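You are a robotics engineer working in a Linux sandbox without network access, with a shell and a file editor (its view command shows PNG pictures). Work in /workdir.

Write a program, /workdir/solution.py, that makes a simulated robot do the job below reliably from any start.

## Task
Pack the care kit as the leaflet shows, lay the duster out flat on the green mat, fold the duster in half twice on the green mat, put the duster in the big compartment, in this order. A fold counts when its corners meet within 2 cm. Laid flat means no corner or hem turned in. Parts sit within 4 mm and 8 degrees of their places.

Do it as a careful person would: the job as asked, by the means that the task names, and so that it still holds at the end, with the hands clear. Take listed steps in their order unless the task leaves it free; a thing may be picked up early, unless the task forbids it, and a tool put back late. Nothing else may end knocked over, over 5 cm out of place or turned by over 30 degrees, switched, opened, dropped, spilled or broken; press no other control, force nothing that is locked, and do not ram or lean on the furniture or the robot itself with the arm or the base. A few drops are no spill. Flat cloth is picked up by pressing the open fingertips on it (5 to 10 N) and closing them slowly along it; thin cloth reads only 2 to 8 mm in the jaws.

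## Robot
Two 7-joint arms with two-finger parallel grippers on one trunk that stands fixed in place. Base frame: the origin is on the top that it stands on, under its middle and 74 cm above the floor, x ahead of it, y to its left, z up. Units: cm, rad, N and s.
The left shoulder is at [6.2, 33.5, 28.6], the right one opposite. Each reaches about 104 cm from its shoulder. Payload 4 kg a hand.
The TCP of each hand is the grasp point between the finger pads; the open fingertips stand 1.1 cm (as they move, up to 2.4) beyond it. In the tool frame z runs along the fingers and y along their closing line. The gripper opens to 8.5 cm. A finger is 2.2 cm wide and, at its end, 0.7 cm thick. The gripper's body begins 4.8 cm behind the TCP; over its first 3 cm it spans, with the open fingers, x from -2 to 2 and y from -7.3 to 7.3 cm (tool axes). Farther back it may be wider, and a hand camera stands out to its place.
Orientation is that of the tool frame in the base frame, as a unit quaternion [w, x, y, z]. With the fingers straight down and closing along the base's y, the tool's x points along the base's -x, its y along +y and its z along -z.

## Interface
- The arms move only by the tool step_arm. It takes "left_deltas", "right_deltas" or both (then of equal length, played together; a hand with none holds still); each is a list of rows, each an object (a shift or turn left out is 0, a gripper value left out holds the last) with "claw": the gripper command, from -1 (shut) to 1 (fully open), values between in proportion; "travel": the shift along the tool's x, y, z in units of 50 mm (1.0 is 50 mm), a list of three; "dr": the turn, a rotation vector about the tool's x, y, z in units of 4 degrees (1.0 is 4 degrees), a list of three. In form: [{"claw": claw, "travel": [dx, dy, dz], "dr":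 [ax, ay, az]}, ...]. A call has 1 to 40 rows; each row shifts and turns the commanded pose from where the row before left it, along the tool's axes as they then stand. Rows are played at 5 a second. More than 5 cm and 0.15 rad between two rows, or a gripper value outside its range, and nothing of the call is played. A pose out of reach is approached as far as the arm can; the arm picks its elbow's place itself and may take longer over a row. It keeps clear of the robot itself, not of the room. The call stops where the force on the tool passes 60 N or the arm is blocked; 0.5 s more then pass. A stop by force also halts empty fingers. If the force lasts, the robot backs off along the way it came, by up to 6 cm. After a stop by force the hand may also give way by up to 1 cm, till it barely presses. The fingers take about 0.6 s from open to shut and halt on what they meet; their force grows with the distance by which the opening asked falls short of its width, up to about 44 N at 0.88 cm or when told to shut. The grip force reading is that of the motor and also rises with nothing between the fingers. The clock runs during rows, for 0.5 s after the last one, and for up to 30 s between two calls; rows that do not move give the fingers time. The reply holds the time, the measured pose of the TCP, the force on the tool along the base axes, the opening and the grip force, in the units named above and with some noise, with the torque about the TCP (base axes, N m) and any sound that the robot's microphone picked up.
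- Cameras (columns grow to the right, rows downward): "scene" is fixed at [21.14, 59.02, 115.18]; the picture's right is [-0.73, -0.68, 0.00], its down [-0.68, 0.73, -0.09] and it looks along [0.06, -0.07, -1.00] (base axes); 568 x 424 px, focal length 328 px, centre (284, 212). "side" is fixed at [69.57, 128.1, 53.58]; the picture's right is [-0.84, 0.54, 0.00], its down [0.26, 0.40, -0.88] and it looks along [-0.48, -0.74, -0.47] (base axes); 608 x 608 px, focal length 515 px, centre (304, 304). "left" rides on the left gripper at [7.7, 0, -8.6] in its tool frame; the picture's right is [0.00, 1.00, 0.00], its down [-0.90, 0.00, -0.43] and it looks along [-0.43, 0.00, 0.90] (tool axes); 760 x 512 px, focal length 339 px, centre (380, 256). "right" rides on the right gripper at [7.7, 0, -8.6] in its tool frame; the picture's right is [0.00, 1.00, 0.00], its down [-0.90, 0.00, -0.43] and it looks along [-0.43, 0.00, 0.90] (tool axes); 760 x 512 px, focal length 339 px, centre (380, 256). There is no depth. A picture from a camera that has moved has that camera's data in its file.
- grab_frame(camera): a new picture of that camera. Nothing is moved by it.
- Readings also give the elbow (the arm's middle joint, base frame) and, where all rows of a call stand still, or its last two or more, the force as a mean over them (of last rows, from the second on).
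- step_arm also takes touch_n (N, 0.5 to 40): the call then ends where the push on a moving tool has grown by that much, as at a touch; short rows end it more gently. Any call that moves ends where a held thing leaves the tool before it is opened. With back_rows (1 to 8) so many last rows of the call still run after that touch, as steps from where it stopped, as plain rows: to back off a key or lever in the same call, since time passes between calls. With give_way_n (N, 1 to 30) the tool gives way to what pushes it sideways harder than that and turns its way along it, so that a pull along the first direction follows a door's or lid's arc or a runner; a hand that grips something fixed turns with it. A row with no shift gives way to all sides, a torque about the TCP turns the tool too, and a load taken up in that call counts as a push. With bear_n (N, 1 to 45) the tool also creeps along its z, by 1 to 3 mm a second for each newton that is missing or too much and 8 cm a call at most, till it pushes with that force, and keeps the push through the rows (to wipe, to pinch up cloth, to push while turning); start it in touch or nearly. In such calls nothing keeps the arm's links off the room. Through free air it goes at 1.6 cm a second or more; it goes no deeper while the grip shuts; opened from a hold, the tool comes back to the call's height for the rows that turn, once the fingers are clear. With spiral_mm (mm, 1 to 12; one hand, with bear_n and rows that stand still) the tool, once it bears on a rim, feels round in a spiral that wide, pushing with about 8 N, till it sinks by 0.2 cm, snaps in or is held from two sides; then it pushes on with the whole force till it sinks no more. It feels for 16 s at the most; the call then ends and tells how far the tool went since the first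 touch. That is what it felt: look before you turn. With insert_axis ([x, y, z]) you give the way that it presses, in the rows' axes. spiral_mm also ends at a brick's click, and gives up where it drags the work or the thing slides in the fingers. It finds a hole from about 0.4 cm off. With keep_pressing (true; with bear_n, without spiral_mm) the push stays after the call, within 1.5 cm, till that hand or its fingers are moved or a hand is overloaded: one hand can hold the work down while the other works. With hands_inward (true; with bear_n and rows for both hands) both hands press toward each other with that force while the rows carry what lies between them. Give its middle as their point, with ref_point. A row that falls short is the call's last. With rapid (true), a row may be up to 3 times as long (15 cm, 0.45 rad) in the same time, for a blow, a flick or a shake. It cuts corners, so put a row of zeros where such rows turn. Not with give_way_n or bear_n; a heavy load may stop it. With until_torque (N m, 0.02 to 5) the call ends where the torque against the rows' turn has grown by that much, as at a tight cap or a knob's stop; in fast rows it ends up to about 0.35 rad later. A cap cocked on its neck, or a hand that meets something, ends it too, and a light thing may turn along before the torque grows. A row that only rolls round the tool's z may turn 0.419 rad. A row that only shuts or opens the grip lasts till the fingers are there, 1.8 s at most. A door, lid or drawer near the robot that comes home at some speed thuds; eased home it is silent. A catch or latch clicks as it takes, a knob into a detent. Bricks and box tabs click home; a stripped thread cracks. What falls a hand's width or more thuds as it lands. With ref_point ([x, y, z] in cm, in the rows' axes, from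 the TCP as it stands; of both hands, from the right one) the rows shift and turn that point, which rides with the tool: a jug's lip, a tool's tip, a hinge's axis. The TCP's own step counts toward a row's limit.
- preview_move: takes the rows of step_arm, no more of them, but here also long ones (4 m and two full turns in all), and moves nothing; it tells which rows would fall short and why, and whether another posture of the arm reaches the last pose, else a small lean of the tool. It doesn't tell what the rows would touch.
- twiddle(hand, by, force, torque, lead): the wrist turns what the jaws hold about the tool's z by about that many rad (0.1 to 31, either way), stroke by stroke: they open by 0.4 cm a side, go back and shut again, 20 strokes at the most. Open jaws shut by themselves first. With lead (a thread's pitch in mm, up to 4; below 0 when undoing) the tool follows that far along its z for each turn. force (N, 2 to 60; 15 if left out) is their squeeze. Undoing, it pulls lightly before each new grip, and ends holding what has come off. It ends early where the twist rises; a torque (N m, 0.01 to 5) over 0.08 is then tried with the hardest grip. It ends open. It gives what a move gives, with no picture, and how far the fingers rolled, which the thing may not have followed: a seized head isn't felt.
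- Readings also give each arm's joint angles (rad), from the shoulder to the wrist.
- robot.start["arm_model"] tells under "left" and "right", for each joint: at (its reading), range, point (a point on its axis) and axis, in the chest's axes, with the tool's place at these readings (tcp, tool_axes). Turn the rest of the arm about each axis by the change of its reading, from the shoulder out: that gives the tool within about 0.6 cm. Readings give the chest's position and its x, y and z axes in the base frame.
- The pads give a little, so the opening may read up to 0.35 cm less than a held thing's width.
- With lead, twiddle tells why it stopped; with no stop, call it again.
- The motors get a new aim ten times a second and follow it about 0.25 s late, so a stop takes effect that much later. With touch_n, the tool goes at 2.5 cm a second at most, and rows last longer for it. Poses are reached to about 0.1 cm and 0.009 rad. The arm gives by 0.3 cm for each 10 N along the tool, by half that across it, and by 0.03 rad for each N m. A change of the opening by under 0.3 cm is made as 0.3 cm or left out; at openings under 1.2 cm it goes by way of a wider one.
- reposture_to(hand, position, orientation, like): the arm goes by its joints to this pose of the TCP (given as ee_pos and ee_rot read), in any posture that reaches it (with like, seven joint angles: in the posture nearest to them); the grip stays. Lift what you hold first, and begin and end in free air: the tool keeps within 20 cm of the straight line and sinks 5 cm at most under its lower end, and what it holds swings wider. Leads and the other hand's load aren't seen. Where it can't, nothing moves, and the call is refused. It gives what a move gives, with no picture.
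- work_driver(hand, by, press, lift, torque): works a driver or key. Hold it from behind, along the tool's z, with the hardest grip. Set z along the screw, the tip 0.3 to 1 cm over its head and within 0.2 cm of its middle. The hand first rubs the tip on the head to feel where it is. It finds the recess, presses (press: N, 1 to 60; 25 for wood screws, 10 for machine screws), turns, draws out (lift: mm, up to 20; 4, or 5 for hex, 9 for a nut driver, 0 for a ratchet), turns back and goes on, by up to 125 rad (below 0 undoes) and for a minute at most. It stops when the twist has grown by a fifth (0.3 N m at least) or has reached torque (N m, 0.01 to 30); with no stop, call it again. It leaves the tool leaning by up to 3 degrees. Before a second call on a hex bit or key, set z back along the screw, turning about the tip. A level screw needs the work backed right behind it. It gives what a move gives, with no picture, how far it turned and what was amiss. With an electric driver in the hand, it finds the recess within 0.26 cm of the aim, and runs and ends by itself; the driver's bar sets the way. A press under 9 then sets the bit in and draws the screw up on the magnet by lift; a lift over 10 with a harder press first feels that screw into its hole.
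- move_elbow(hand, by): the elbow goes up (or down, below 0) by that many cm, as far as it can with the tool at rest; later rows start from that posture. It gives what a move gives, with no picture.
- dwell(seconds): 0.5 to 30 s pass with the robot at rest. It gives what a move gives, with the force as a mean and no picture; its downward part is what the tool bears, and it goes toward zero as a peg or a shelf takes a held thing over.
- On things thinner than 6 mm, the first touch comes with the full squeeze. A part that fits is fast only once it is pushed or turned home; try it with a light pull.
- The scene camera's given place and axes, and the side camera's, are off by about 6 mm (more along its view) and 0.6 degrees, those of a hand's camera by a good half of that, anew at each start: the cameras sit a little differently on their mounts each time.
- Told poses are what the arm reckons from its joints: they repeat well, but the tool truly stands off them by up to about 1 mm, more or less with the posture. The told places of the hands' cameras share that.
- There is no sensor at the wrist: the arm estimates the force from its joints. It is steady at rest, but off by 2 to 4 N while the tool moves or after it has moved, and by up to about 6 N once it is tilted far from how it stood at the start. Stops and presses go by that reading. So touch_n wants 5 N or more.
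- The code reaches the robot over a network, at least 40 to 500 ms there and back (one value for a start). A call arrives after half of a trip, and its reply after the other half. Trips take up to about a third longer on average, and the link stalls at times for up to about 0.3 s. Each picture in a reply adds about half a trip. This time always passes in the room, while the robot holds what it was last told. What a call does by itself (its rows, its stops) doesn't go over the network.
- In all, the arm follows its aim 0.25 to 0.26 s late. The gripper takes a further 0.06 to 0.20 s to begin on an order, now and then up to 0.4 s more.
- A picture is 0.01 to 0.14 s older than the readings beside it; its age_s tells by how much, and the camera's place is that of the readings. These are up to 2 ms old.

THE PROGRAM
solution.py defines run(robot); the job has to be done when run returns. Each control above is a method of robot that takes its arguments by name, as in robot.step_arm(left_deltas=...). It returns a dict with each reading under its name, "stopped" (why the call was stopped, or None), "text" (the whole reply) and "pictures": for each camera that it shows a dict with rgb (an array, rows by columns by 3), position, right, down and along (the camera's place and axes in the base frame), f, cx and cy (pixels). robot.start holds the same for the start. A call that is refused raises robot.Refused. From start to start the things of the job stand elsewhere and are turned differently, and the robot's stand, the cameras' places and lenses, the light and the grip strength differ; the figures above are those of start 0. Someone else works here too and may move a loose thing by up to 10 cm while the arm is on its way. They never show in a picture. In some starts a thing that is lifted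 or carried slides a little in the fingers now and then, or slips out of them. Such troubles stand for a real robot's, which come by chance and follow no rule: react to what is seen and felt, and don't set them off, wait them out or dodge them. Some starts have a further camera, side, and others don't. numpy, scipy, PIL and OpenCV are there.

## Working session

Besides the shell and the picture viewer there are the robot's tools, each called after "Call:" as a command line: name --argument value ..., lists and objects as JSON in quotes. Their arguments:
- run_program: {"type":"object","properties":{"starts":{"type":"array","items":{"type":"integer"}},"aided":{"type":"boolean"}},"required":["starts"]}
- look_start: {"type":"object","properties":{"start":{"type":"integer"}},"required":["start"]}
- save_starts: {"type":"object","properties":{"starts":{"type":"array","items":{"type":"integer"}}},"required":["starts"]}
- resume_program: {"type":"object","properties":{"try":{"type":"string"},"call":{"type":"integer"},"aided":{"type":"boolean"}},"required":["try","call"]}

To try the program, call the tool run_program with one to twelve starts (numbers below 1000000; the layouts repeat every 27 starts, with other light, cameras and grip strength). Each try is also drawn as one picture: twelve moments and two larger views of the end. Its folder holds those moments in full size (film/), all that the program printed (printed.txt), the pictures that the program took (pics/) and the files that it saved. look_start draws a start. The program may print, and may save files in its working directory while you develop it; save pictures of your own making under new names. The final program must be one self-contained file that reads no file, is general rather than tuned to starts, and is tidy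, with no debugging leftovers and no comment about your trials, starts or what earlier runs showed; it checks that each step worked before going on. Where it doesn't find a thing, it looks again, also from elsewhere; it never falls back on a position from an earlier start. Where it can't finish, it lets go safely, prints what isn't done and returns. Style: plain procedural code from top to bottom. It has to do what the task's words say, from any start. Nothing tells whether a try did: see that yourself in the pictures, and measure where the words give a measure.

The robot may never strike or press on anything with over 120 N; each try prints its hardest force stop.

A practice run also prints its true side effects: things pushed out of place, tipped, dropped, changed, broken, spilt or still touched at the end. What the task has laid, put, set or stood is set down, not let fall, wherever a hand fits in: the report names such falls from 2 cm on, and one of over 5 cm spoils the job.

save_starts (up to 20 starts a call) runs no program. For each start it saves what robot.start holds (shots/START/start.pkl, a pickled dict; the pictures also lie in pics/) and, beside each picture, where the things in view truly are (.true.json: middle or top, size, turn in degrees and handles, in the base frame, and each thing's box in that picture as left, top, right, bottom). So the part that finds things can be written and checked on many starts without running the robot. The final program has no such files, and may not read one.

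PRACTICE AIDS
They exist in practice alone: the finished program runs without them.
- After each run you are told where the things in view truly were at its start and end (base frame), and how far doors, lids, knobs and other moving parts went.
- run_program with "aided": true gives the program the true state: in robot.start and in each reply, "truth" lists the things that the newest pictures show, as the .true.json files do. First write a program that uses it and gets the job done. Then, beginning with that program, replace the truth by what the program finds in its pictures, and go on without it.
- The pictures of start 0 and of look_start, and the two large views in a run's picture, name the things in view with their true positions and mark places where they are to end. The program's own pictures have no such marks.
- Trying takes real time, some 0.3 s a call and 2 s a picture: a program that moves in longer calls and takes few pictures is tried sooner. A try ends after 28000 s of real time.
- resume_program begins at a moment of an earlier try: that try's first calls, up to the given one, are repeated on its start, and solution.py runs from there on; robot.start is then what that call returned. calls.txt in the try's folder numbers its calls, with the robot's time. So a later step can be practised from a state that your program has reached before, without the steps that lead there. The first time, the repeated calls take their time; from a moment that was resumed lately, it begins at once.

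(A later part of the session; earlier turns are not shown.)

View /tmp/a.png

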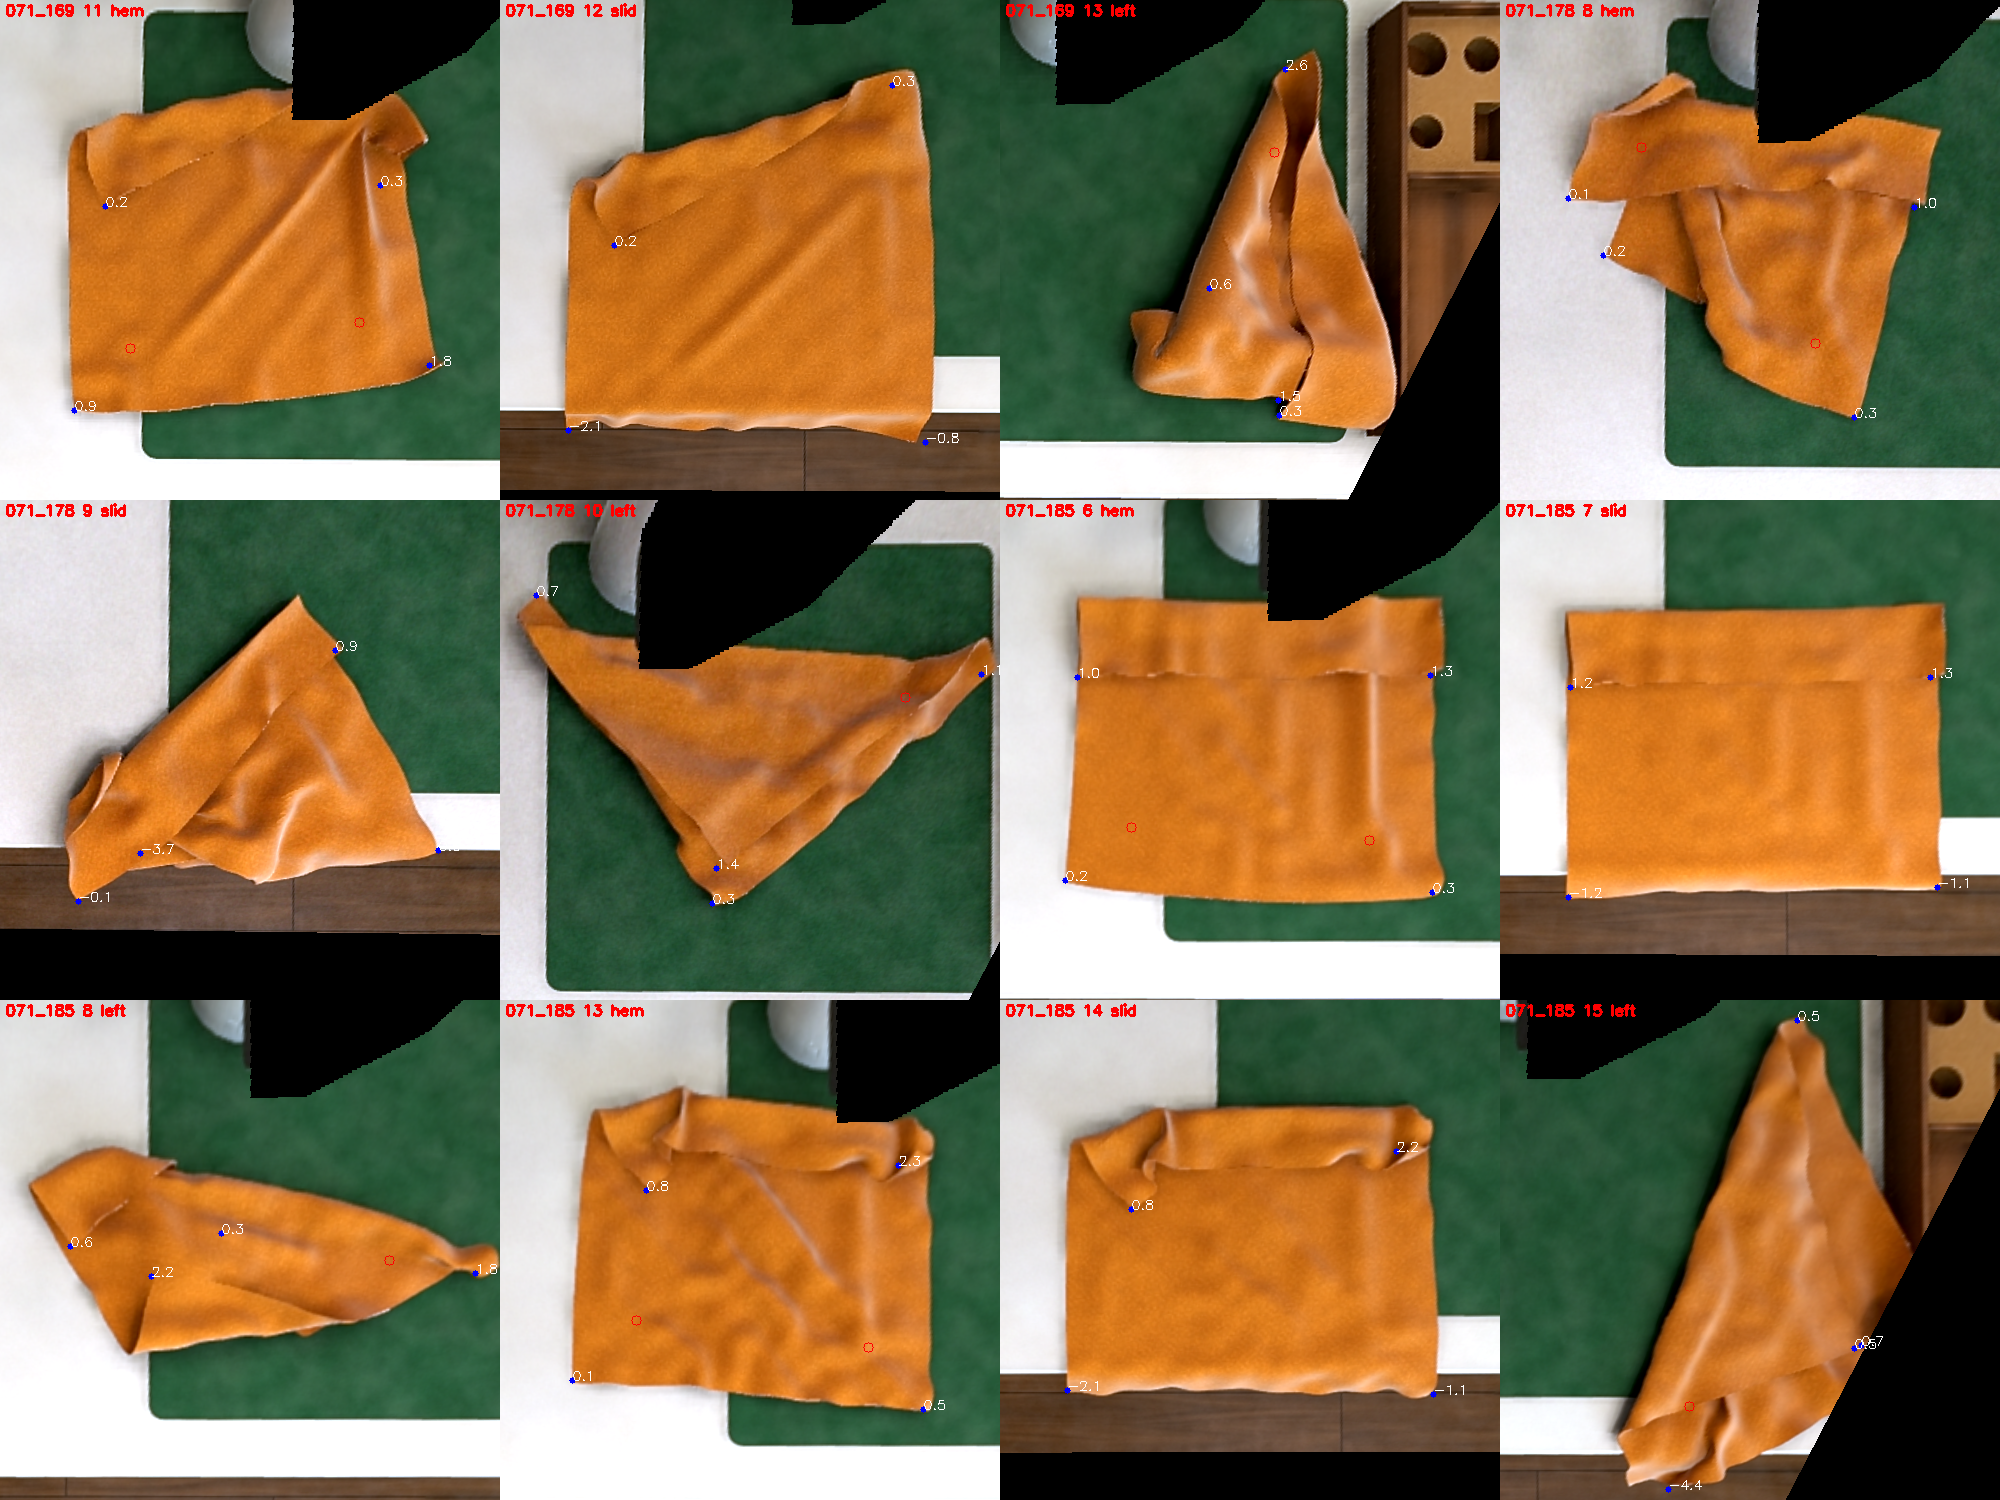

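```bash
cd /workdir; wc -l src/*.py; cat src/cloth.py
```

```text
  581 src/cloth.py
   17 src/head.py
   48 src/kin.py
  225 src/kit.py
   34 src/main.py
  272 src/motion.py
   35 src/move0.py
  308 src/pack.py
  118 src/see.py
 1638 total

# ---------------------------------------------------------------- seeing the duster
# An outline is a counter-clockwise ring of points, STEP apart. A tip is a convex corner of it.
SIDE, CELL, STEP = 29.8, 0.15, 0.25
ONE_LAYER, TWO_LAYERS = 0.08, 0.245
SIGN = {"left": 1, "right": -1}


def across(v):
    return np.array([-v[1], v[0]])


def retreat(goal, hand, **options):
    """Flies to a pose in free air. An arm that falls short on the way is drawn outward and tries again."""
    for x, y, z in ((6, 0, 6), (3, 8, 2), (8, -2, 8), (0, 10, 0)):
        arrived = fly(goal, hand, **options)
        raise_elbows()
        if arrived:
            return
        move({hand: [raised(shifted(S["aim"][hand], (x, SIGN[hand] * y)), z)]})
    raise Unfinished(f"the {hand} arm is stuck")


def park(hand):
    retreat(pose((32, -18), 22, -np.pi / 2) if hand == "right" else pose((20, 74), 28, -2.2), hand)


def overview(shift):
    """Two pictures from high over the table in front of the left arm, with the right arm out of the way."""
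    park("right")
    views = []
    for spot, yaw in (((26, 18.5), -np.pi / 2), ((30, -20.5), -np.pi)):
        retreat(pose(S["shoulder"]["left"][:2] + spot + shift, 35, yaw), "left", gap=8.5)
        views.append(picture())
    return views


def map_of(views, colour, corner, size, z):
    """The cells of the plane at height z that have the colour in every view that shows them."""
    return np.fmin.reduce([from_above(view, mask_of(view, colour), corner, size, z, CELL) for view in views]) > 0.5


def largest_patch(mask):
    rings = cv2.findContours(np.uint8(mask), cv2.RETR_EXTERNAL, cv2.CHAIN_APPROX_NONE)[0]
    return max(rings, key=cv2.contourArea, default=np.zeros((1, 1, 2), np.int32))[:, 0, ::-1]


def find_mat():
    """Finds the middle of the green mat and the table's front edge."""
    for shift in ((0, 0), (7, 0), (4, 10)):
        views, corner = overview(shift), S["shoulder"]["left"][:2] - (20, 40)
        green, pale = [map_of(views, colour, corner, (90, 90), 0.1) for colour in ("mat", "table")]
        ring = largest_patch(cv2.morphologyEx(np.uint8(green), cv2.MORPH_OPEN, np.ones((9, 9))))
        low, high = ring.min(0), ring.max(0)
        beyond = pale[high[0] + 6:, low[1]:high[1] + 1].mean(1) < 0.5
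        if np.all(np.abs((high - low) * CELL - 2 * MAT_HALF) < 2) and beyond.any():
            S["mat"], S["edge"] = corner + CELL * (low + high) / 2, corner[0] + CELL * (high[0] + 6 + beyond.argmax())
            log("MAT", S["mat"], S["edge"], truth("green mat") and truth("green mat")["top"])  # DEV
            return
    raise Unfinished("the green mat was not found")


def outline_in(views, z):
    """The outline of the duster at the height z, on the table or in the big compartment, or None."""
    corner = np.array([0, S["mat"][1] - 56])
    size = (S["edge"] + 5, S["case"][1, 3] + CASE_SIZE[1] / 2 - corner[1])
    brown, orange, tan, bright = [map_of(views, colour, corner, size, z) for colour in ("brown", "orange", "tan", "bright")]
    cells = corner + CELL * np.dstack(np.indices(brown.shape))
    x, y = np.moveaxis((cells - S["case"][:2, 3]) @ S["case"][:2, :2], -1, 0)
    by_case = orange & ((x > DIVIDER_X) | (y < -CASE_SIZE[1] / 2)) | tan & (np.maximum(np.abs(x - COMPARTMENT[0]), np.abs(y)) < 8.7)
    mask = np.where(y > -CASE_SIZE[1] / 2 - 0.6, by_case, np.where(cells[..., 0] < S["edge"] - 0.4, brown, bright | orange))
    ring = corner + CELL * largest_patch(cv2.morphologyEx(np.uint8(mask), cv2.MORPH_OPEN, np.ones((3, 3))))
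    if abs(area(ring)) < 40:
        return None
    ring = ndimage.gaussian_filter1d(ring[::int(np.sign(area(ring)))], 1.5, axis=0, mode="wrap")
    run = np.r_[0, np.cumsum(np.linalg.norm(np.diff(ring, axis=0), axis=1))]
    return np.column_stack([np.interp(np.arange(0, run[-1], STEP), run, c) for c in ring.T])


def area(ring):
    return cv2.contourArea(ring.astype(np.float32), oriented=True)


def tips_on(ring):
    """The outline's tips, each with its index, point, angle, way into the cloth and the ways of its two sides."""
    def arm(sign, near, far):
        ways = np.roll(ring, -sign * far, 0) - np.roll(ring, -sign * near, 0)
        return np.arctan2(ways[:, 1], ways[:, 0])

    sharp = (arm(-1, 0, 10) - arm(1, 0, 10)) % (2 * np.pi)
    ahead, behind = arm(1, 3, 18), arm(-1, 3, 18)
    angle = (behind - ahead + 0.5) % (2 * np.pi) - 0.5
    peaks = np.flatnonzero((sharp == ndimage.minimum_filter1d(sharp, 21, mode="wrap")) & (sharp < 2.5))
    return [dict(k=k, at=ring[k], angle=angle[k], way=heading(ahead[k] + angle[k] / 2), ahead=heading(ahead[k]), behind=heading(behind[k]))
            for k in peaks]


def bow(ring, a, b):
    """How far the outline strays from the straight line on its way from one tip to another."""
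    between = np.roll(ring, -a["k"], 0)[:(b["k"] - a["k"]) % len(ring) + 1]
    return np.abs((between - a["at"]) @ across(unit(b["at"] - a["at"]))).max()


def look_at_compartment():
    views = [view_from(compartment() + shift, 24, yaw) for shift, yaw in (((0, 3), -np.pi / 2), ((-2, -6), -np.pi))]
    case_in(views)
    return views


def look_at_duster(z):
    """The duster's outline at the height z over what it lies on. Looks from elsewhere while it is not seen."""
    for shift in ((0, 0), (7, 0), (4, 10), (4, -8)):
        views = overview(shift)
        S["last views"] = views  # DEV
        ring = outline_in(views, z)
        if ring is None or ring[:, 1].min() > S["case"][1, 3] - CASE_SIZE[1] / 2 - 1:
            ring = outline_in(look_at_compartment(), z + FLOOR_Z - MAT_Z)
        if ring is not None:
            return ring
    raise Unfinished("the duster was not found")


def box_of(ring):
    """The corners of the four-sided figure that fits the outline's sides, counter-clockwise from the near right one."""
    corners = cv2.boxPoints(cv2.minAreaRect(ring.astype(np.float32))).astype(float)
    corners = corners[np.argsort(bearing((corners - corners.mean(0)).T))]
    for _ in range(2):
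        lines = []
        for a, b in zip(corners, np.roll(corners, -1, 0)):
            along, off = (ring - a) @ (b - a) / np.sum((b - a) ** 2), (ring - a) @ across(unit(b - a))
            side = ring[(np.abs(along - 0.5) < 0.4) & (np.abs(off) < 4)]
            line = cv2.fitLine(np.float32(side if len(side) > 9 else [a, b]), cv2.DIST_HUBER, 0.2, 0.01, 0.01).ravel()
            lines.append(np.r_[across(line[:2]), across(line[:2]) @ line[2:]])
        corners = np.array([np.linalg.lstsq(np.array([p, q])[:, :2], [p[2], q[2]], rcond=None)[0] for p, q in zip(np.roll(lines, 1, 0), lines)])
    return corners


def has_shape(ring, size, short, over, blunt):
    """Whether the outline is a rectangle of this size along x and y, with its sides short or over and its corners blunt by no more."""
    corners = box_of(ring)
    off = np.linalg.norm(np.roll(corners, -1, 0) - corners, axis=1) - np.tile(size, 2)
    log("shape?", size, area(ring) / np.prod(size), area(ring) / area(corners), off, distance.cdist(corners, ring).min(1))  # DEV
    return np.all([-off < short, off < over, distance.cdist(corners, ring).min(1) < blunt]) and area(ring) > 0.96 * area(corners)


def compartment():
    return carried(S["case"], np.r_[COMPARTMENT, 0])[:2]


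def put_in(ring):
    return np.abs((ring - compartment()) @ S["case"][:2, :2]).max() < 9.4


# ---------------------------------------------------------------- handling the duster

def surface(point):
    return MAT_Z if np.all(np.abs(point - S["mat"]) < MAT_HALF) else ground_at(np.r_[point, 0])


def upright_at(point, z, yaw):
    return pose(point, z + TIP, yaw)


def low_pose(hand, point, z, yaw, beside, slack):
    """The easiest pose with both shut fingertips at the point and the height z, within about the slack of the yaw; its cost first."""
    swing, lean = [a.ravel() for a in np.meshgrid(np.linspace(-1.2, 1.2, 17), np.linspace(-0.75, 0.75, 21))]
    way = heading(yaw + swing).T
    back = TIP * np.sin(lean) - np.clip(lean * 2, -0.5, 0.5)
    poses = np.column_stack([point - way * back[:, None], z + TIP * np.cos(lean) + 1.1 * np.abs(np.sin(lean)), yaw + swing, way * lean[:, None]])
    cost = 3 * strain(hand, poses, beside) + 3 * np.abs(lean) + 0.5 * np.abs(swing) + 4 * np.maximum(0, np.abs(swing) - slack)
    return cost.min(), poses[cost.argmin()]


def tipped(point, z, yaw, lean):
    """The pose with the shut fingertips at the point and the height z."""
    p = pose((0, 0), 0, yaw, lean)
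    p[:3] = np.r_[point, z] - tips_of(p)
    return p


def scooping(point, z, yaw, lean, gap):
    """The pose, leaned along the closing line, with the lower fingertip at the point and the height z."""
    p = pose(point, z, yaw, lean)
    R = axes(p)
    p[:3] += gap / 2 * R[:, 1] * np.sign(R[2, 1]) - fingertips(gap) * R[:, 2]
    return p


def held():
    return [hand for hand in HANDS if ONE_LAYER < opening(hand) < 2]


def come_over(poses, height, gap):
    """Brings the hands to this height over the poses. Tells whether they got there."""
    for hand in sorted(poses):
        fly(raised(poses[hand], height), hand, gap=gap)
    raise_elbows()
    return all(np.linalg.norm(tips_of(S["aim"][h]) - tips_of(raised(p, height))) < 3 for h, p in poses.items())


def come_down(poses, gap):
    """Brings the hands over the poses and down to them. Tells whether they got there."""
    legs = (10, 5), (3, 1.5, 0.6, 0)
    return come_over(poses, 10, gap) and all(move({h: [raised(p, z) for z in leg] for h, p in poses.items()}) for leg in legs)


def pinch(poses, gap):
    """Presses the open fingertips on the cloth, shuts them at the poses and lifts a little. Returns the hands that hold cloth."""
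    gaps = gap * np.r_[1, np.linspace(1, 0, 7), 0, 0]
    paths = {h: [p + np.r_[(TIP - fingertips(g)) * axes(p)[:, 2], 0, 0, 0] for g in gaps] for h, p in poses.items()}
    if not come_down({h: raised(path[0], 0.2) for h, path in paths.items()}, gap):
        return []
    if not move(paths, gap=gaps, bear_n=7):
        grip(poses, 0)
    log("pinched", {h: (opening(h), force(h)[2], measured(h)[2] - poses[h][2]) for h in poses})  # DEV
    move({h: [raised(p, 2.5)] for h, p in poses.items()}, step=1)
    S["aim"].update({h: measured(h) for h in poses})
    rel("lifted")  # DEV
    return held()


def let_go(hands, gap=3.0, sweeps=None):
    """Opens the fingers, sweeps the loose flap outward with them, draws them off along themselves and lifts the hands."""
    grip(hands, gap)
    if sweeps:
        move({h: [shifted(S["aim"][h], sweeps[h])] for h in hands}, step=1)
    back = {h: S["aim"][h] - np.r_[4 * axes(S["aim"][h])[:, 2], 0, 0, 0] for h in hands}
    glide({h: [p, raised(p, 6)] for h, p in back.items()}, step=2.5)


def set_down(hands):
    """Lowers what the hands still hold, over the free table, and lets go."""
    if held():
        spots = {h: tips_of(S["aim"][h])[:2] for h in held()}
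        spots = {h: np.clip(spot, (14, 0), (S["edge"] - 8, S["mat"][1] + 12)) for h, spot in spots.items()}
        glide({h: [upright_at(spots[h], z, S["aim"][h][3]) for z in (tips_of(S["aim"][h])[2], surface(spots[h]) + 1.5)] for h in spots}, step=3)
    let_go(hands)


def span_now():
    return tips_of(S["aim"]["left"])[:2] - tips_of(S["aim"]["right"])[:2]


def stretch(most):
    """Moves the hands apart until the cloth between them is taut, by so much at most. Returns a span that leaves it a little slack."""
    before = span_now()  # DEV
    move({h: [shifted(S["aim"][h], (0, SIGN[h] * most / 2))] for h in HANDS}, step=0.4, touch_n=6)
    log("stretched", np.linalg.norm(before), np.linalg.norm(span_now()), {h: (force(h), opening(h)) for h in HANDS}, S["reply"]["stopped"])  # DEV
    return np.linalg.norm(span_now()) - 1


# ---------------------------------------------------------------- opening the duster out
# What trails last when hanging cloth is drawn onto the table is a corner. With one corner held and any other spot, it is the next corner.

def easy_yaw(yaw):
    return np.clip(yaw, -4.0, -0.6)


def trail(hand):
    """Lets the duster hang from one hand and draws it down along the table, toward that hand's side. Tells whether that went well."""
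    let_go([other(hand)])
    park(other(hand))
    now, way = S["aim"][hand], ((-19, 38), (-16, 32), (-5, 17), (14, 3), (20, 1.5))
    path = [upright_at((29, min(S["mat"][1] - 14, 29) + SIGN[hand] * y), z, easy_yaw(now[3])) for y, z in way]
    return glide({hand: [upright_at((29, now[1]), max(now[2], 24), now[3])] + path}, step=3.5)


def spread():
    """Lets the duster hang taut between the hands and draws it over the table's front edge toward the robot. Tells whether both held on."""
    line, middle = span_now(), np.mean([tips_of(S["aim"][h])[:2] for h in HANDS], axis=0)
    span, turn, edge = np.linalg.norm(line), wrap(np.pi / 2 - bearing(line)), S["edge"]
    hang, yaws = np.array([edge - 9, S["mat"][1] - 13]), {h: (S["aim"][h][3], easy_yaw(S["aim"][h][3] + turn)) for h in HANDS}
    if not glide({h: [upright_at(middle + t * (hang - middle) + SIGN[h] * span / 2 * heading(bearing(line) + t * turn), z, np.interp(t, (0, 1), yaws[h]))
                      for t, z in ((0, 12), (0.25, 22), (0.5, 28), (0.75, 31), (1, 32))] for h in HANDS}):
        return False
    span = stretch(38 - span)
    dus("hanging")  # DEV
    right = np.array([max(14, edge - 29.5), min(S["mat"][1] + 1 - span, 21)])
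    ends, way = {"right": right, "left": right + (0, span)}, ((edge - 9, 32), (edge + 2, 32), (edge + 1, 20), (edge - 9, 9), (22, 3))
    last = {"left": raised(S["aim"]["left"], 99)}
    for hand in ("right", "left"):
        last[hand] = low_pose(hand, ends[hand], 1.5, yaws[hand][1], raised(last[other(hand)], 6), 0.6)[1]
    return len(held()) == 2 and glide({h: [upright_at((x, ends[h][1]), z, last[h][3]) for x, z in way] + [last[h]] for h in HANDS}, step=3)


def pinch_point(ring, tip, side):
    """A point beside one side of the tip, deep enough to keep the pinch's crease away from a corner, and off the table's edge."""
    points = tip["at"] + 6 * heading(bearing(side) + np.linspace(0.5, 1.3, 9) * wrap(bearing(tip["way"]) - bearing(side))).T
    point = max(points, key=lambda point: min(2.1, cv2.pointPolygonTest(np.float32(ring), tuple(point), True)))
    return np.minimum(point, (S["edge"] - 3.5, np.inf))


def plan_pinch(hand, ring, trailing, misses):
    """The pose for pinching behind a tip that is sharp, easy to reach and far along the trailing way; or None.

    The pinch is on the tip's side that does not lead to the other hand, so that the cloth will hang at its full width.
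    """
    beside, best = S["aim"][other(hand)], (np.inf, None)
    for tip, name in itertools.product(tips_on(ring), ("ahead", "behind")):
        point = pinch_point(ring, tip, tip[name]) + np.random.uniform(-1, 1, 2) * (0.2 + 0.5 * misses)
< truncated lines 312-314 >
....pi / 2, np.pi) + np.arange(-2, 2) * np.pi:
            hard, p = low_pose(hand, point, surface(point), yaw, beside, 0.3)
            cost = (0.5 * hard + abs(easy_yaw(p[3] + turn) - p[3] - turn) + 3 * max(tip["angle"], 1.4) - tip["at"] @ trailing
                    + (max(0, np.linalg.norm(line) - 27) + 5 * inward) * trailing[0] + np.random.uniform(0, 0.3 + 2 * misses))
            if cost < best[0] and abs(turn) < 2.3 and np.linalg.norm(line) > 12 and strain(hand, p[None], beside)[0] < 1:
                best = cost, p
                S["chosen"] = {hand: tip}; S["spot"] = p  # DEV
    return best[1]


def look_beside(hand):
    """The free hand lets go and looks, while the other one holds on. Returns the outline, or None."""
    let_go([hand])
    if not fly(pose((33, S["mat"][1] + 10), 35, -np.pi / 2) if hand == "left" else pose((38, S["mat"][1] - 23), 35, -np.pi), hand, gap=8.5):
        return None
    raise_elbows()
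    views = [picture(hand)]
    S["last views"] = views * 2  # DEV
    return outline_in(views, 0.4)


def open_out(ring):
    """Hand over hand: one hand keeps its hold while the other takes the corner that trails, until a whole hem lies on the far side."""
    hand, trailing, misses, spreads = "left", np.zeros(2), 0, 0
    for _ in range(14):
        p = plan_pinch(hand, ring, trailing, misses) if spreads < 2 and misses < 2 else None
        show(hand if p is not None else "none", ring, tips_on(ring), S.get("chosen"))  # DEV
        if p is not None:
            misses = 0 if hand in pinch({hand: p}, 4 + misses) else misses + 1
        if len(held()) == 2 and spread():
            trailing, spreads = np.array([1, 0]), spreads + 1
            hand = hand if opening(hand) > max(0.38, opening(other(hand))) else other(hand)
        elif not held() or p is None and not spreads + misses:
            break
        elif p is None or not misses:
            hand = other(held()[0])
            trailing, misses, spreads = np.array([0, SIGN[hand]]), 0, 0
            if not trail(other(hand)):
                break
            dus("trailed")  # DEV
        ring = look_beside(hand)
        seen(ring, 0, False)  # DEV
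        if ring is None or far_hem(ring, 0):
            break
    set_down(HANDS)


# ---------------------------------------------------------------- laying the duster flat
# A pinch creases the cloth, and a creased corner stays turned in. So the corners are slid over the table's edge and taken by their faces.

def far_hem(ring, slack):
    """The tips at the ends of a whole hem on the duster's far side, for each hand; or None. Slack, from 0 to 1, makes the test milder."""
    for a, b in itertools.permutations(tips_on(ring), 2):
        line = b["at"] - a["at"]
        square = all(1.2 - 0.1 * slack < tip["angle"] < 1.85 + 0.15 * slack for tip in (a, b))
        whole = 25.3 - 0.8 * slack < np.linalg.norm(line) < 31.5 and bow(ring, a, b) < 3.3 + 0.7 * slack
        if square and whole and unit(line)[1] > 0.75 - 0.05 * slack and area(ring) > 0.42 * SIDE ** 2:
            S["chosen"] = {"right": a, "left": b}  # DEV
            return {"right": a, "left": b}
    corners = box_of(ring)
    line = corners[2] - corners[1]
    if area(ring) > 0.65 * SIDE ** 2 and abs(np.linalg.norm(line) - SIDE) < 1.5 and distance.cdist(corners[1:3], ring).min(1).max() < 2.5:
        S["chosen"] = {}  # DEV
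        return {h: dict(at=corners[k], way=unit(across(line) - SIGN[h] * line)) for h, k in (("right", 1), ("left", 2))}
    return None


def slide(starts, goals, turns):
    """Both hands press on the duster at their starts and slide it to their goals, each turning by so much."""
    shares = np.r_[0, 0, 0, np.linspace(0, 1, 2 + int(max(np.linalg.norm(goals[h] - starts[h]) for h in HANDS) / 0.8))]
    spots = {h: starts[h] + shares[:, None] * (goals[h] - starts[h]) for h in HANDS}
    marks = [both_eased({h: upright_at(spots[h][k], surface(spots[h][k]) + 0.3, (t - 1) * turns[h] - np.pi / 2) for h in HANDS})
             for k, t in enumerate(shares)]
    if come_down(marks[0], 0):
        move({h: [mark[h] for mark in marks] for h in HANDS}, step=1.2, bear_n=8)
    dus("slid")  # DEV
    glide({h: [raised(S["aim"][h], 9)] for h in HANDS}, step=3)


def slide_hem(hem, beyond):
    """Slides the hem's corners to so far beyond the table's front edge, well away from the case, and draws it straight."""
    starts = {h: tip["at"] + 6.4 * tip["way"] for h, tip in hem.items()}
    y = np.clip(np.mean(list(starts.values()), axis=0)[1], 28, S["mat"][1] - 9.5)
    slide(starts, {h: np.array([S["edge"] + beyond - 4.5, y + 10.1 * SIGN[h]]) for h in HANDS},
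          {h: np.clip(wrap(bearing((-1, -SIGN[h])) - bearing(hem[h]["way"])), -0.9, 0.9) for h in HANDS})


def at_edge(hand, y, z, gap):
    """The pose that points along the table's front edge, with the lower fingertip just off it at this y and z."""
    back = SIGN[hand] * (np.pi / 2 - 0.25)
    return scooping((S["edge"] + 1.7, y), z, back - np.pi / 2, -1.05 * heading(back), gap)


def take_corners(ring, width):
    """Each hand comes from its side and shuts on the corner that hangs over the table's edge. Tells whether both hold."""
    rim = ring[np.abs(ring[:, 0] - S["edge"] + 0.5) < 1, 1]
    log("rim", rim.min(initial=99), rim.max(initial=0))  # DEV
    if not len(rim) or not 0.8 < np.ptp(rim) / width < 1.15:
        return False
    sides, gaps = {"right": rim.min(), "left": rim.max()}, np.r_[np.linspace(8.5, 0, 10), 0, 0]
    outside = {h: at_edge(h, sides[h] + 2.5 * SIGN[h], -5, 8.5) for h in HANDS}
    if come_over(outside, 14, 8.5) and move({h: [outside[h], shifted(outside[h], (0, -4.3 * SIGN[h]))] for h in HANDS}, step=1.5):
        move({h: [at_edge(h, sides[h] - 1.8 * SIGN[h], 0.2 - 5.2 * gap / 8.5, gap) for gap in gaps] for h in HANDS}, gap=gaps)
    rel("corners")  # DEV
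    if len(held()) < 2:
        let_go(HANDS)
    return len(held()) == 2


def rolled(hand, point, z, roll, lean):
    """The pose of a hand that holds a corner from its side, turned over by the share roll, from 0 to 1."""
    return tipped(point, z, (SIGN[hand] * (0.5 - roll) - 0.5) * np.pi, (0, -SIGN[hand] * lean))


def turn_over():
    """Lifts the duster by its far corners, lets it hang and draws it over the table's edge onto the mat. Tells whether both held on."""
    move({h: [raised(S["aim"][h], 4)] for h in HANDS}, step=1.5)
    span, edge, y = stretch(6), S["edge"], min(S["mat"][1] - 2.5, 43.5)

    def at(hand, x, y, z, roll, lean):
        return rolled(hand, (x, y + SIGN[hand] * span / 2), z, roll, lean)

    ends = np.array(list(itertools.product(np.arange(12, 20, 0.5), (0.9, 1.0, 1.08))))
    hard = strain("right", np.array([at("right", x, y, 1.8, 0.95, lean) for x, lean in ends]), S["aim"]["left"])
    end, lean = ends[np.argmin(hard + 0.3 * ends[:, 0] + 0.1 * ends[:, 1])]
    log("turn over", span, end, lean, hard.min())  # DEV
    way = [(edge - 1, tips_of(S["aim"]["left"])[1] - span / 2, 12, 0.2, 1), (edge - 4, y, 24, 0.4, 0.95), (edge - 4, y, 32, 0.5, 0.9),
           (edge + 3, y, 31, 0.5, 0.9), (edge + 1, y, 20, 0.5, 0.9), (edge - 9, y, 9, 0.7, 0.8)]
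    paths = {h: [at(h, *mark) for mark in way + [(end + 9, y, 4, 0.9, lean), (end, y, 1.8, 0.95, lean)]] for h, lean in zip(HANDS, (0.3, lean))}
    return len(held()) == 2 and glide(paths, step=3)


def lay_flat(hem):
    """Lays the duster out by its far hem. What hangs over the table's edge cannot be seen, so it is drawn back first."""
    for _ in range(3):
        if hem and max(tip["at"][0] for tip in hem.values()) > S["edge"] - 0.7:
            slide_hem(hem, -6)
            hem = far_hem(look_at_duster(0.3), 1)
        elif hem:
            slide_hem(hem, 2.5)
            ring = look_at_duster(0.2)
            show("slid", ring, tips_on(ring))  # DEV
            if take_corners(ring, SIDE):
                if turn_over():
                    dus("laid")  # DEV
                    let_go(HANDS, 2.5)
                else:
                    if held():
                        trail(held()[0])
                    set_down(HANDS)
            return


def off_mat(corners):
    """By how much the flat duster is off the mat, beyond what the left arm's column forces."""
    farthest = np.maximum(S["mat"] + MAT_HALF, (S["shoulder"]["left"][0] + 5.3 + SIDE, 0))
    return np.max([S["mat"] - MAT_HALF - corners, corners - farthest])


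# ---------------------------------------------------------------- folding

def side_tip(corners, k):
    """The middle of the side that follows the corner k, and the way into the cloth from there."""
    a, b = corners[k], corners[(k + 1) % 4]
    return (a + b) / 2, across(unit(b - a))


def first_fold(corners):
    """Both hands lift the duster by the ends of its middle line, turn it, and draw the two hanging halves down together on the mat.

    The strip then lies with its closed side to the right and one end over the table's edge, ready for the second fold.
    """
    right, left = [far + unit(near - far) * (SIDE + np.linalg.norm(near - far)) / 4 for near, far in (corners[:2], corners[:1:-1])]
    way, half, gap = unit(left - right), np.linalg.norm(left - right) / 2 - 1.4, 5.0
    poses = {"left": low_pose("left", left - 1.4 * way, MAT_Z, bearing(-way) - np.pi, S["aim"]["right"], 0)[1]}
    poses["right"] = low_pose("right", right + 1.4 * way, MAT_Z, bearing(-way), poses["left"], 0)[1]
    drop, start, hems = (SIDE - gap) / 2, (left + right) / 2, np.array([S["edge"] + 2.7 - SIDE / 2, S["mat"][1] - 1.5])
    off_column = np.arcsin(np.clip((29 - hems[0] + half) / (WRIST + TIP), 0, 0.5))

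    def at(hand, middle, z, share, lean):
        turn = share * np.pi / 2
        return tipped(middle + SIGN[hand] * half * heading(np.pi / 2 + turn), z, turn - np.pi * (1 + SIGN[hand] / 2),
                      (-share * off_column * (hand == "left"), lean))

    turning = [(start + t * (hems + (0, 6) - start), drop + 3, t, 0) for t in np.linspace(0, 1, 5)]
    laying = [(hems - (0, y), z, 1, lean) for y, z, lean in ((-5, drop + 0.6, 0), (3.5, drop - 2.5, 0.2), (0.8 * drop, 0.3 * drop, 0.5), (drop, 1.3, 0.6))]
    if len(pinch(poses, gap)) == 2 and glide({h: [at(h, *mark) for mark in turning + laying] for h in HANDS}, step=2.5):
        dus("laid")  # DEV
        let_go(HANDS, 2.5, {h: (0, -2) for h in HANDS})
    else:
        set_down(HANDS)


def second_fold(ring):
    """Both hands take the strip's end that hangs over the table's edge, and turn it over onto the near end."""
    corners = box_of(ring)
    along = unit(corners[1] - corners[0])
    if not take_corners(ring, SIDE / 2) or opening("left") < TWO_LAYERS:
        return let_go(HANDS) if held() else None
    paths = {}
    for hand in HANDS:
        start = tips_of(S["aim"][hand])[:2]
        shift = (SIDE - 2 * (start - corners[0]) @ along) * along
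        paths[hand] = [rolled(hand, start + t * shift, z, roll, 1.05) for t, z, roll in
                       ((0, 3, 0.1), (0.15, 7, 0.25), (0.4, 9.5, 0.45), (0.65, 8.5, 0.65), (0.87, 5, 0.82), (1, 2, 0.93))]
    if glide(paths, step=2):
        dus("held")  # DEV
        let_go(HANDS, 2.2)
    else:
        set_down(HANDS)


def put_away(corners, spine):
    """The left hand grips all layers at the last fold, on the side that faces about toward the angle spine.

    The upper finger comes straight down on them, so that they stay in line, while the lower one sweeps along the mat.
    The hand then draws the duster over the wall into the big compartment. Returns the angle toward which that side then faces.
    """
    start, way = min((side_tip(corners, k) for k in range(4)), key=lambda side: side[1] @ heading(spine))
    spine, point, middle, lean = bearing(-way), start + 2.2 * way, compartment(), 0.5
    gaps = 4.4 * np.r_[1, np.linspace(1, 0, 10), 0, 0]
    closing = [scooping(point - gap * np.cos(lean) * way, surface(start) + z, spine - np.pi / 2, lean * way, gap)
               for gap, z in zip(np.maximum(gaps, 0.8), np.interp(gaps, (0, 2), (0.69, 0.39)))]
    marks = [(point - 0.5 * way, surface(start) + 2.3, 0), (point - 1.5 * way + (0, 3), 3.8, 0.3), (point - 0.5 * way + (0, 8), 4.8, 0.7)]
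    marks = [mark for k, mark in enumerate(marks) if k == 0 or mark[0][1] < middle[1] - 8]
    marks += [(middle + (0, y), z, 1) for y, z in ((-19, 6), (-6, 6), (1, 4.5)) if middle[1] + y > marks[-1][0][1] + 2] + [(middle + (0, 6), 2.3, 1)]
    turns = [spine + t * (np.pi / 2 - spine) for _, _, t in marks]
    path = [tipped(spot, z, turn - np.pi / 2, -lean * heading(turn)) for (spot, z, _), turn in zip(marks, turns)]
    if room_for(closing[0], gaps[0], obstacles(None)) < 0.1:
        return spine
    if come_down({"left": closing[0]}, gaps[0]):
        move({"left": closing}, gap=gaps)
        dus("scooped"); rel("scooped")  # DEV
    if held() and glide({"left": path}, step=1.8):
        dus("put")  # DEV
        let_go(["left"], 2.4)
    else:
        set_down(["left"])
    return S["aim"]["left"][3] + np.pi / 2


def duster_job():
    """Takes the next step that the duster's look calls for, until it lies folded twice in the big compartment."""
    folds, spine, steps = 0, 0, []
    while steps.count(open_out) < 10:
        ring = look_at_duster(0.4 + 0.3 * folds)
        corners = box_of(ring)
        seen(ring, folds, False)  # DEV
        tries = collections.Counter(itertools.takewhile(lambda step: step is not open_out, steps[::-1]))
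        flat = has_shape(ring, (SIDE, SIDE), 1.5, 1.2, min(0.9 + 0.2 * steps.count(lay_flat), 1.5)) and off_mat(corners) < 2.5
        strip = folds > 0 and has_shape(ring, (SIDE, SIDE / 2), (5, 1.5, 5, 1.5), (1, 0.9, 1, 0.7), (1.1, 2, 2, 1.1))
        packet = folds == 2 and has_shape(ring, (SIDE / 2, SIDE / 2), 1.4, 1.1, 1.05)
        if folds == 2 and put_in(ring): corner_views(corners[0], spine)  # DEV
        if packet and put_in(ring):
            show("done", ring)  # DEV
            return
        if packet and tries[put_away] < 4:
            show("put", ring)  # DEV
            corner_views(corners[3], 0)  # DEV
            look_at_compartment()
            spine, step = put_away(corners, spine), put_away
        elif strip and tries[second_fold] < 3:
            show("fold2", ring)  # DEV
            corner_views(corners[3], 0)  # DEV
            second_fold(ring)
            folds, spine, step = 2, 0, second_fold
        elif flat and tries[first_fold] < 3:
            show("fold1", ring)  # DEV
            first_fold(corners)
            folds, step = 1, first_fold
        elif far_hem(ring, 1) and tries[lay_flat] < (5 if area(ring) > 0.65 * SIDE ** 2 else not folds):
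            show("hem", ring, tips_on(ring), S["chosen"])  # DEV
            lay_flat(far_hem(ring, 1))
            folds, step = 0, lay_flat
        else:
            open_out(ring)
            folds, step = 0, open_out
        steps.append(step)
    raise Unfinished("the duster is not folded twice and in the big compartment")
```

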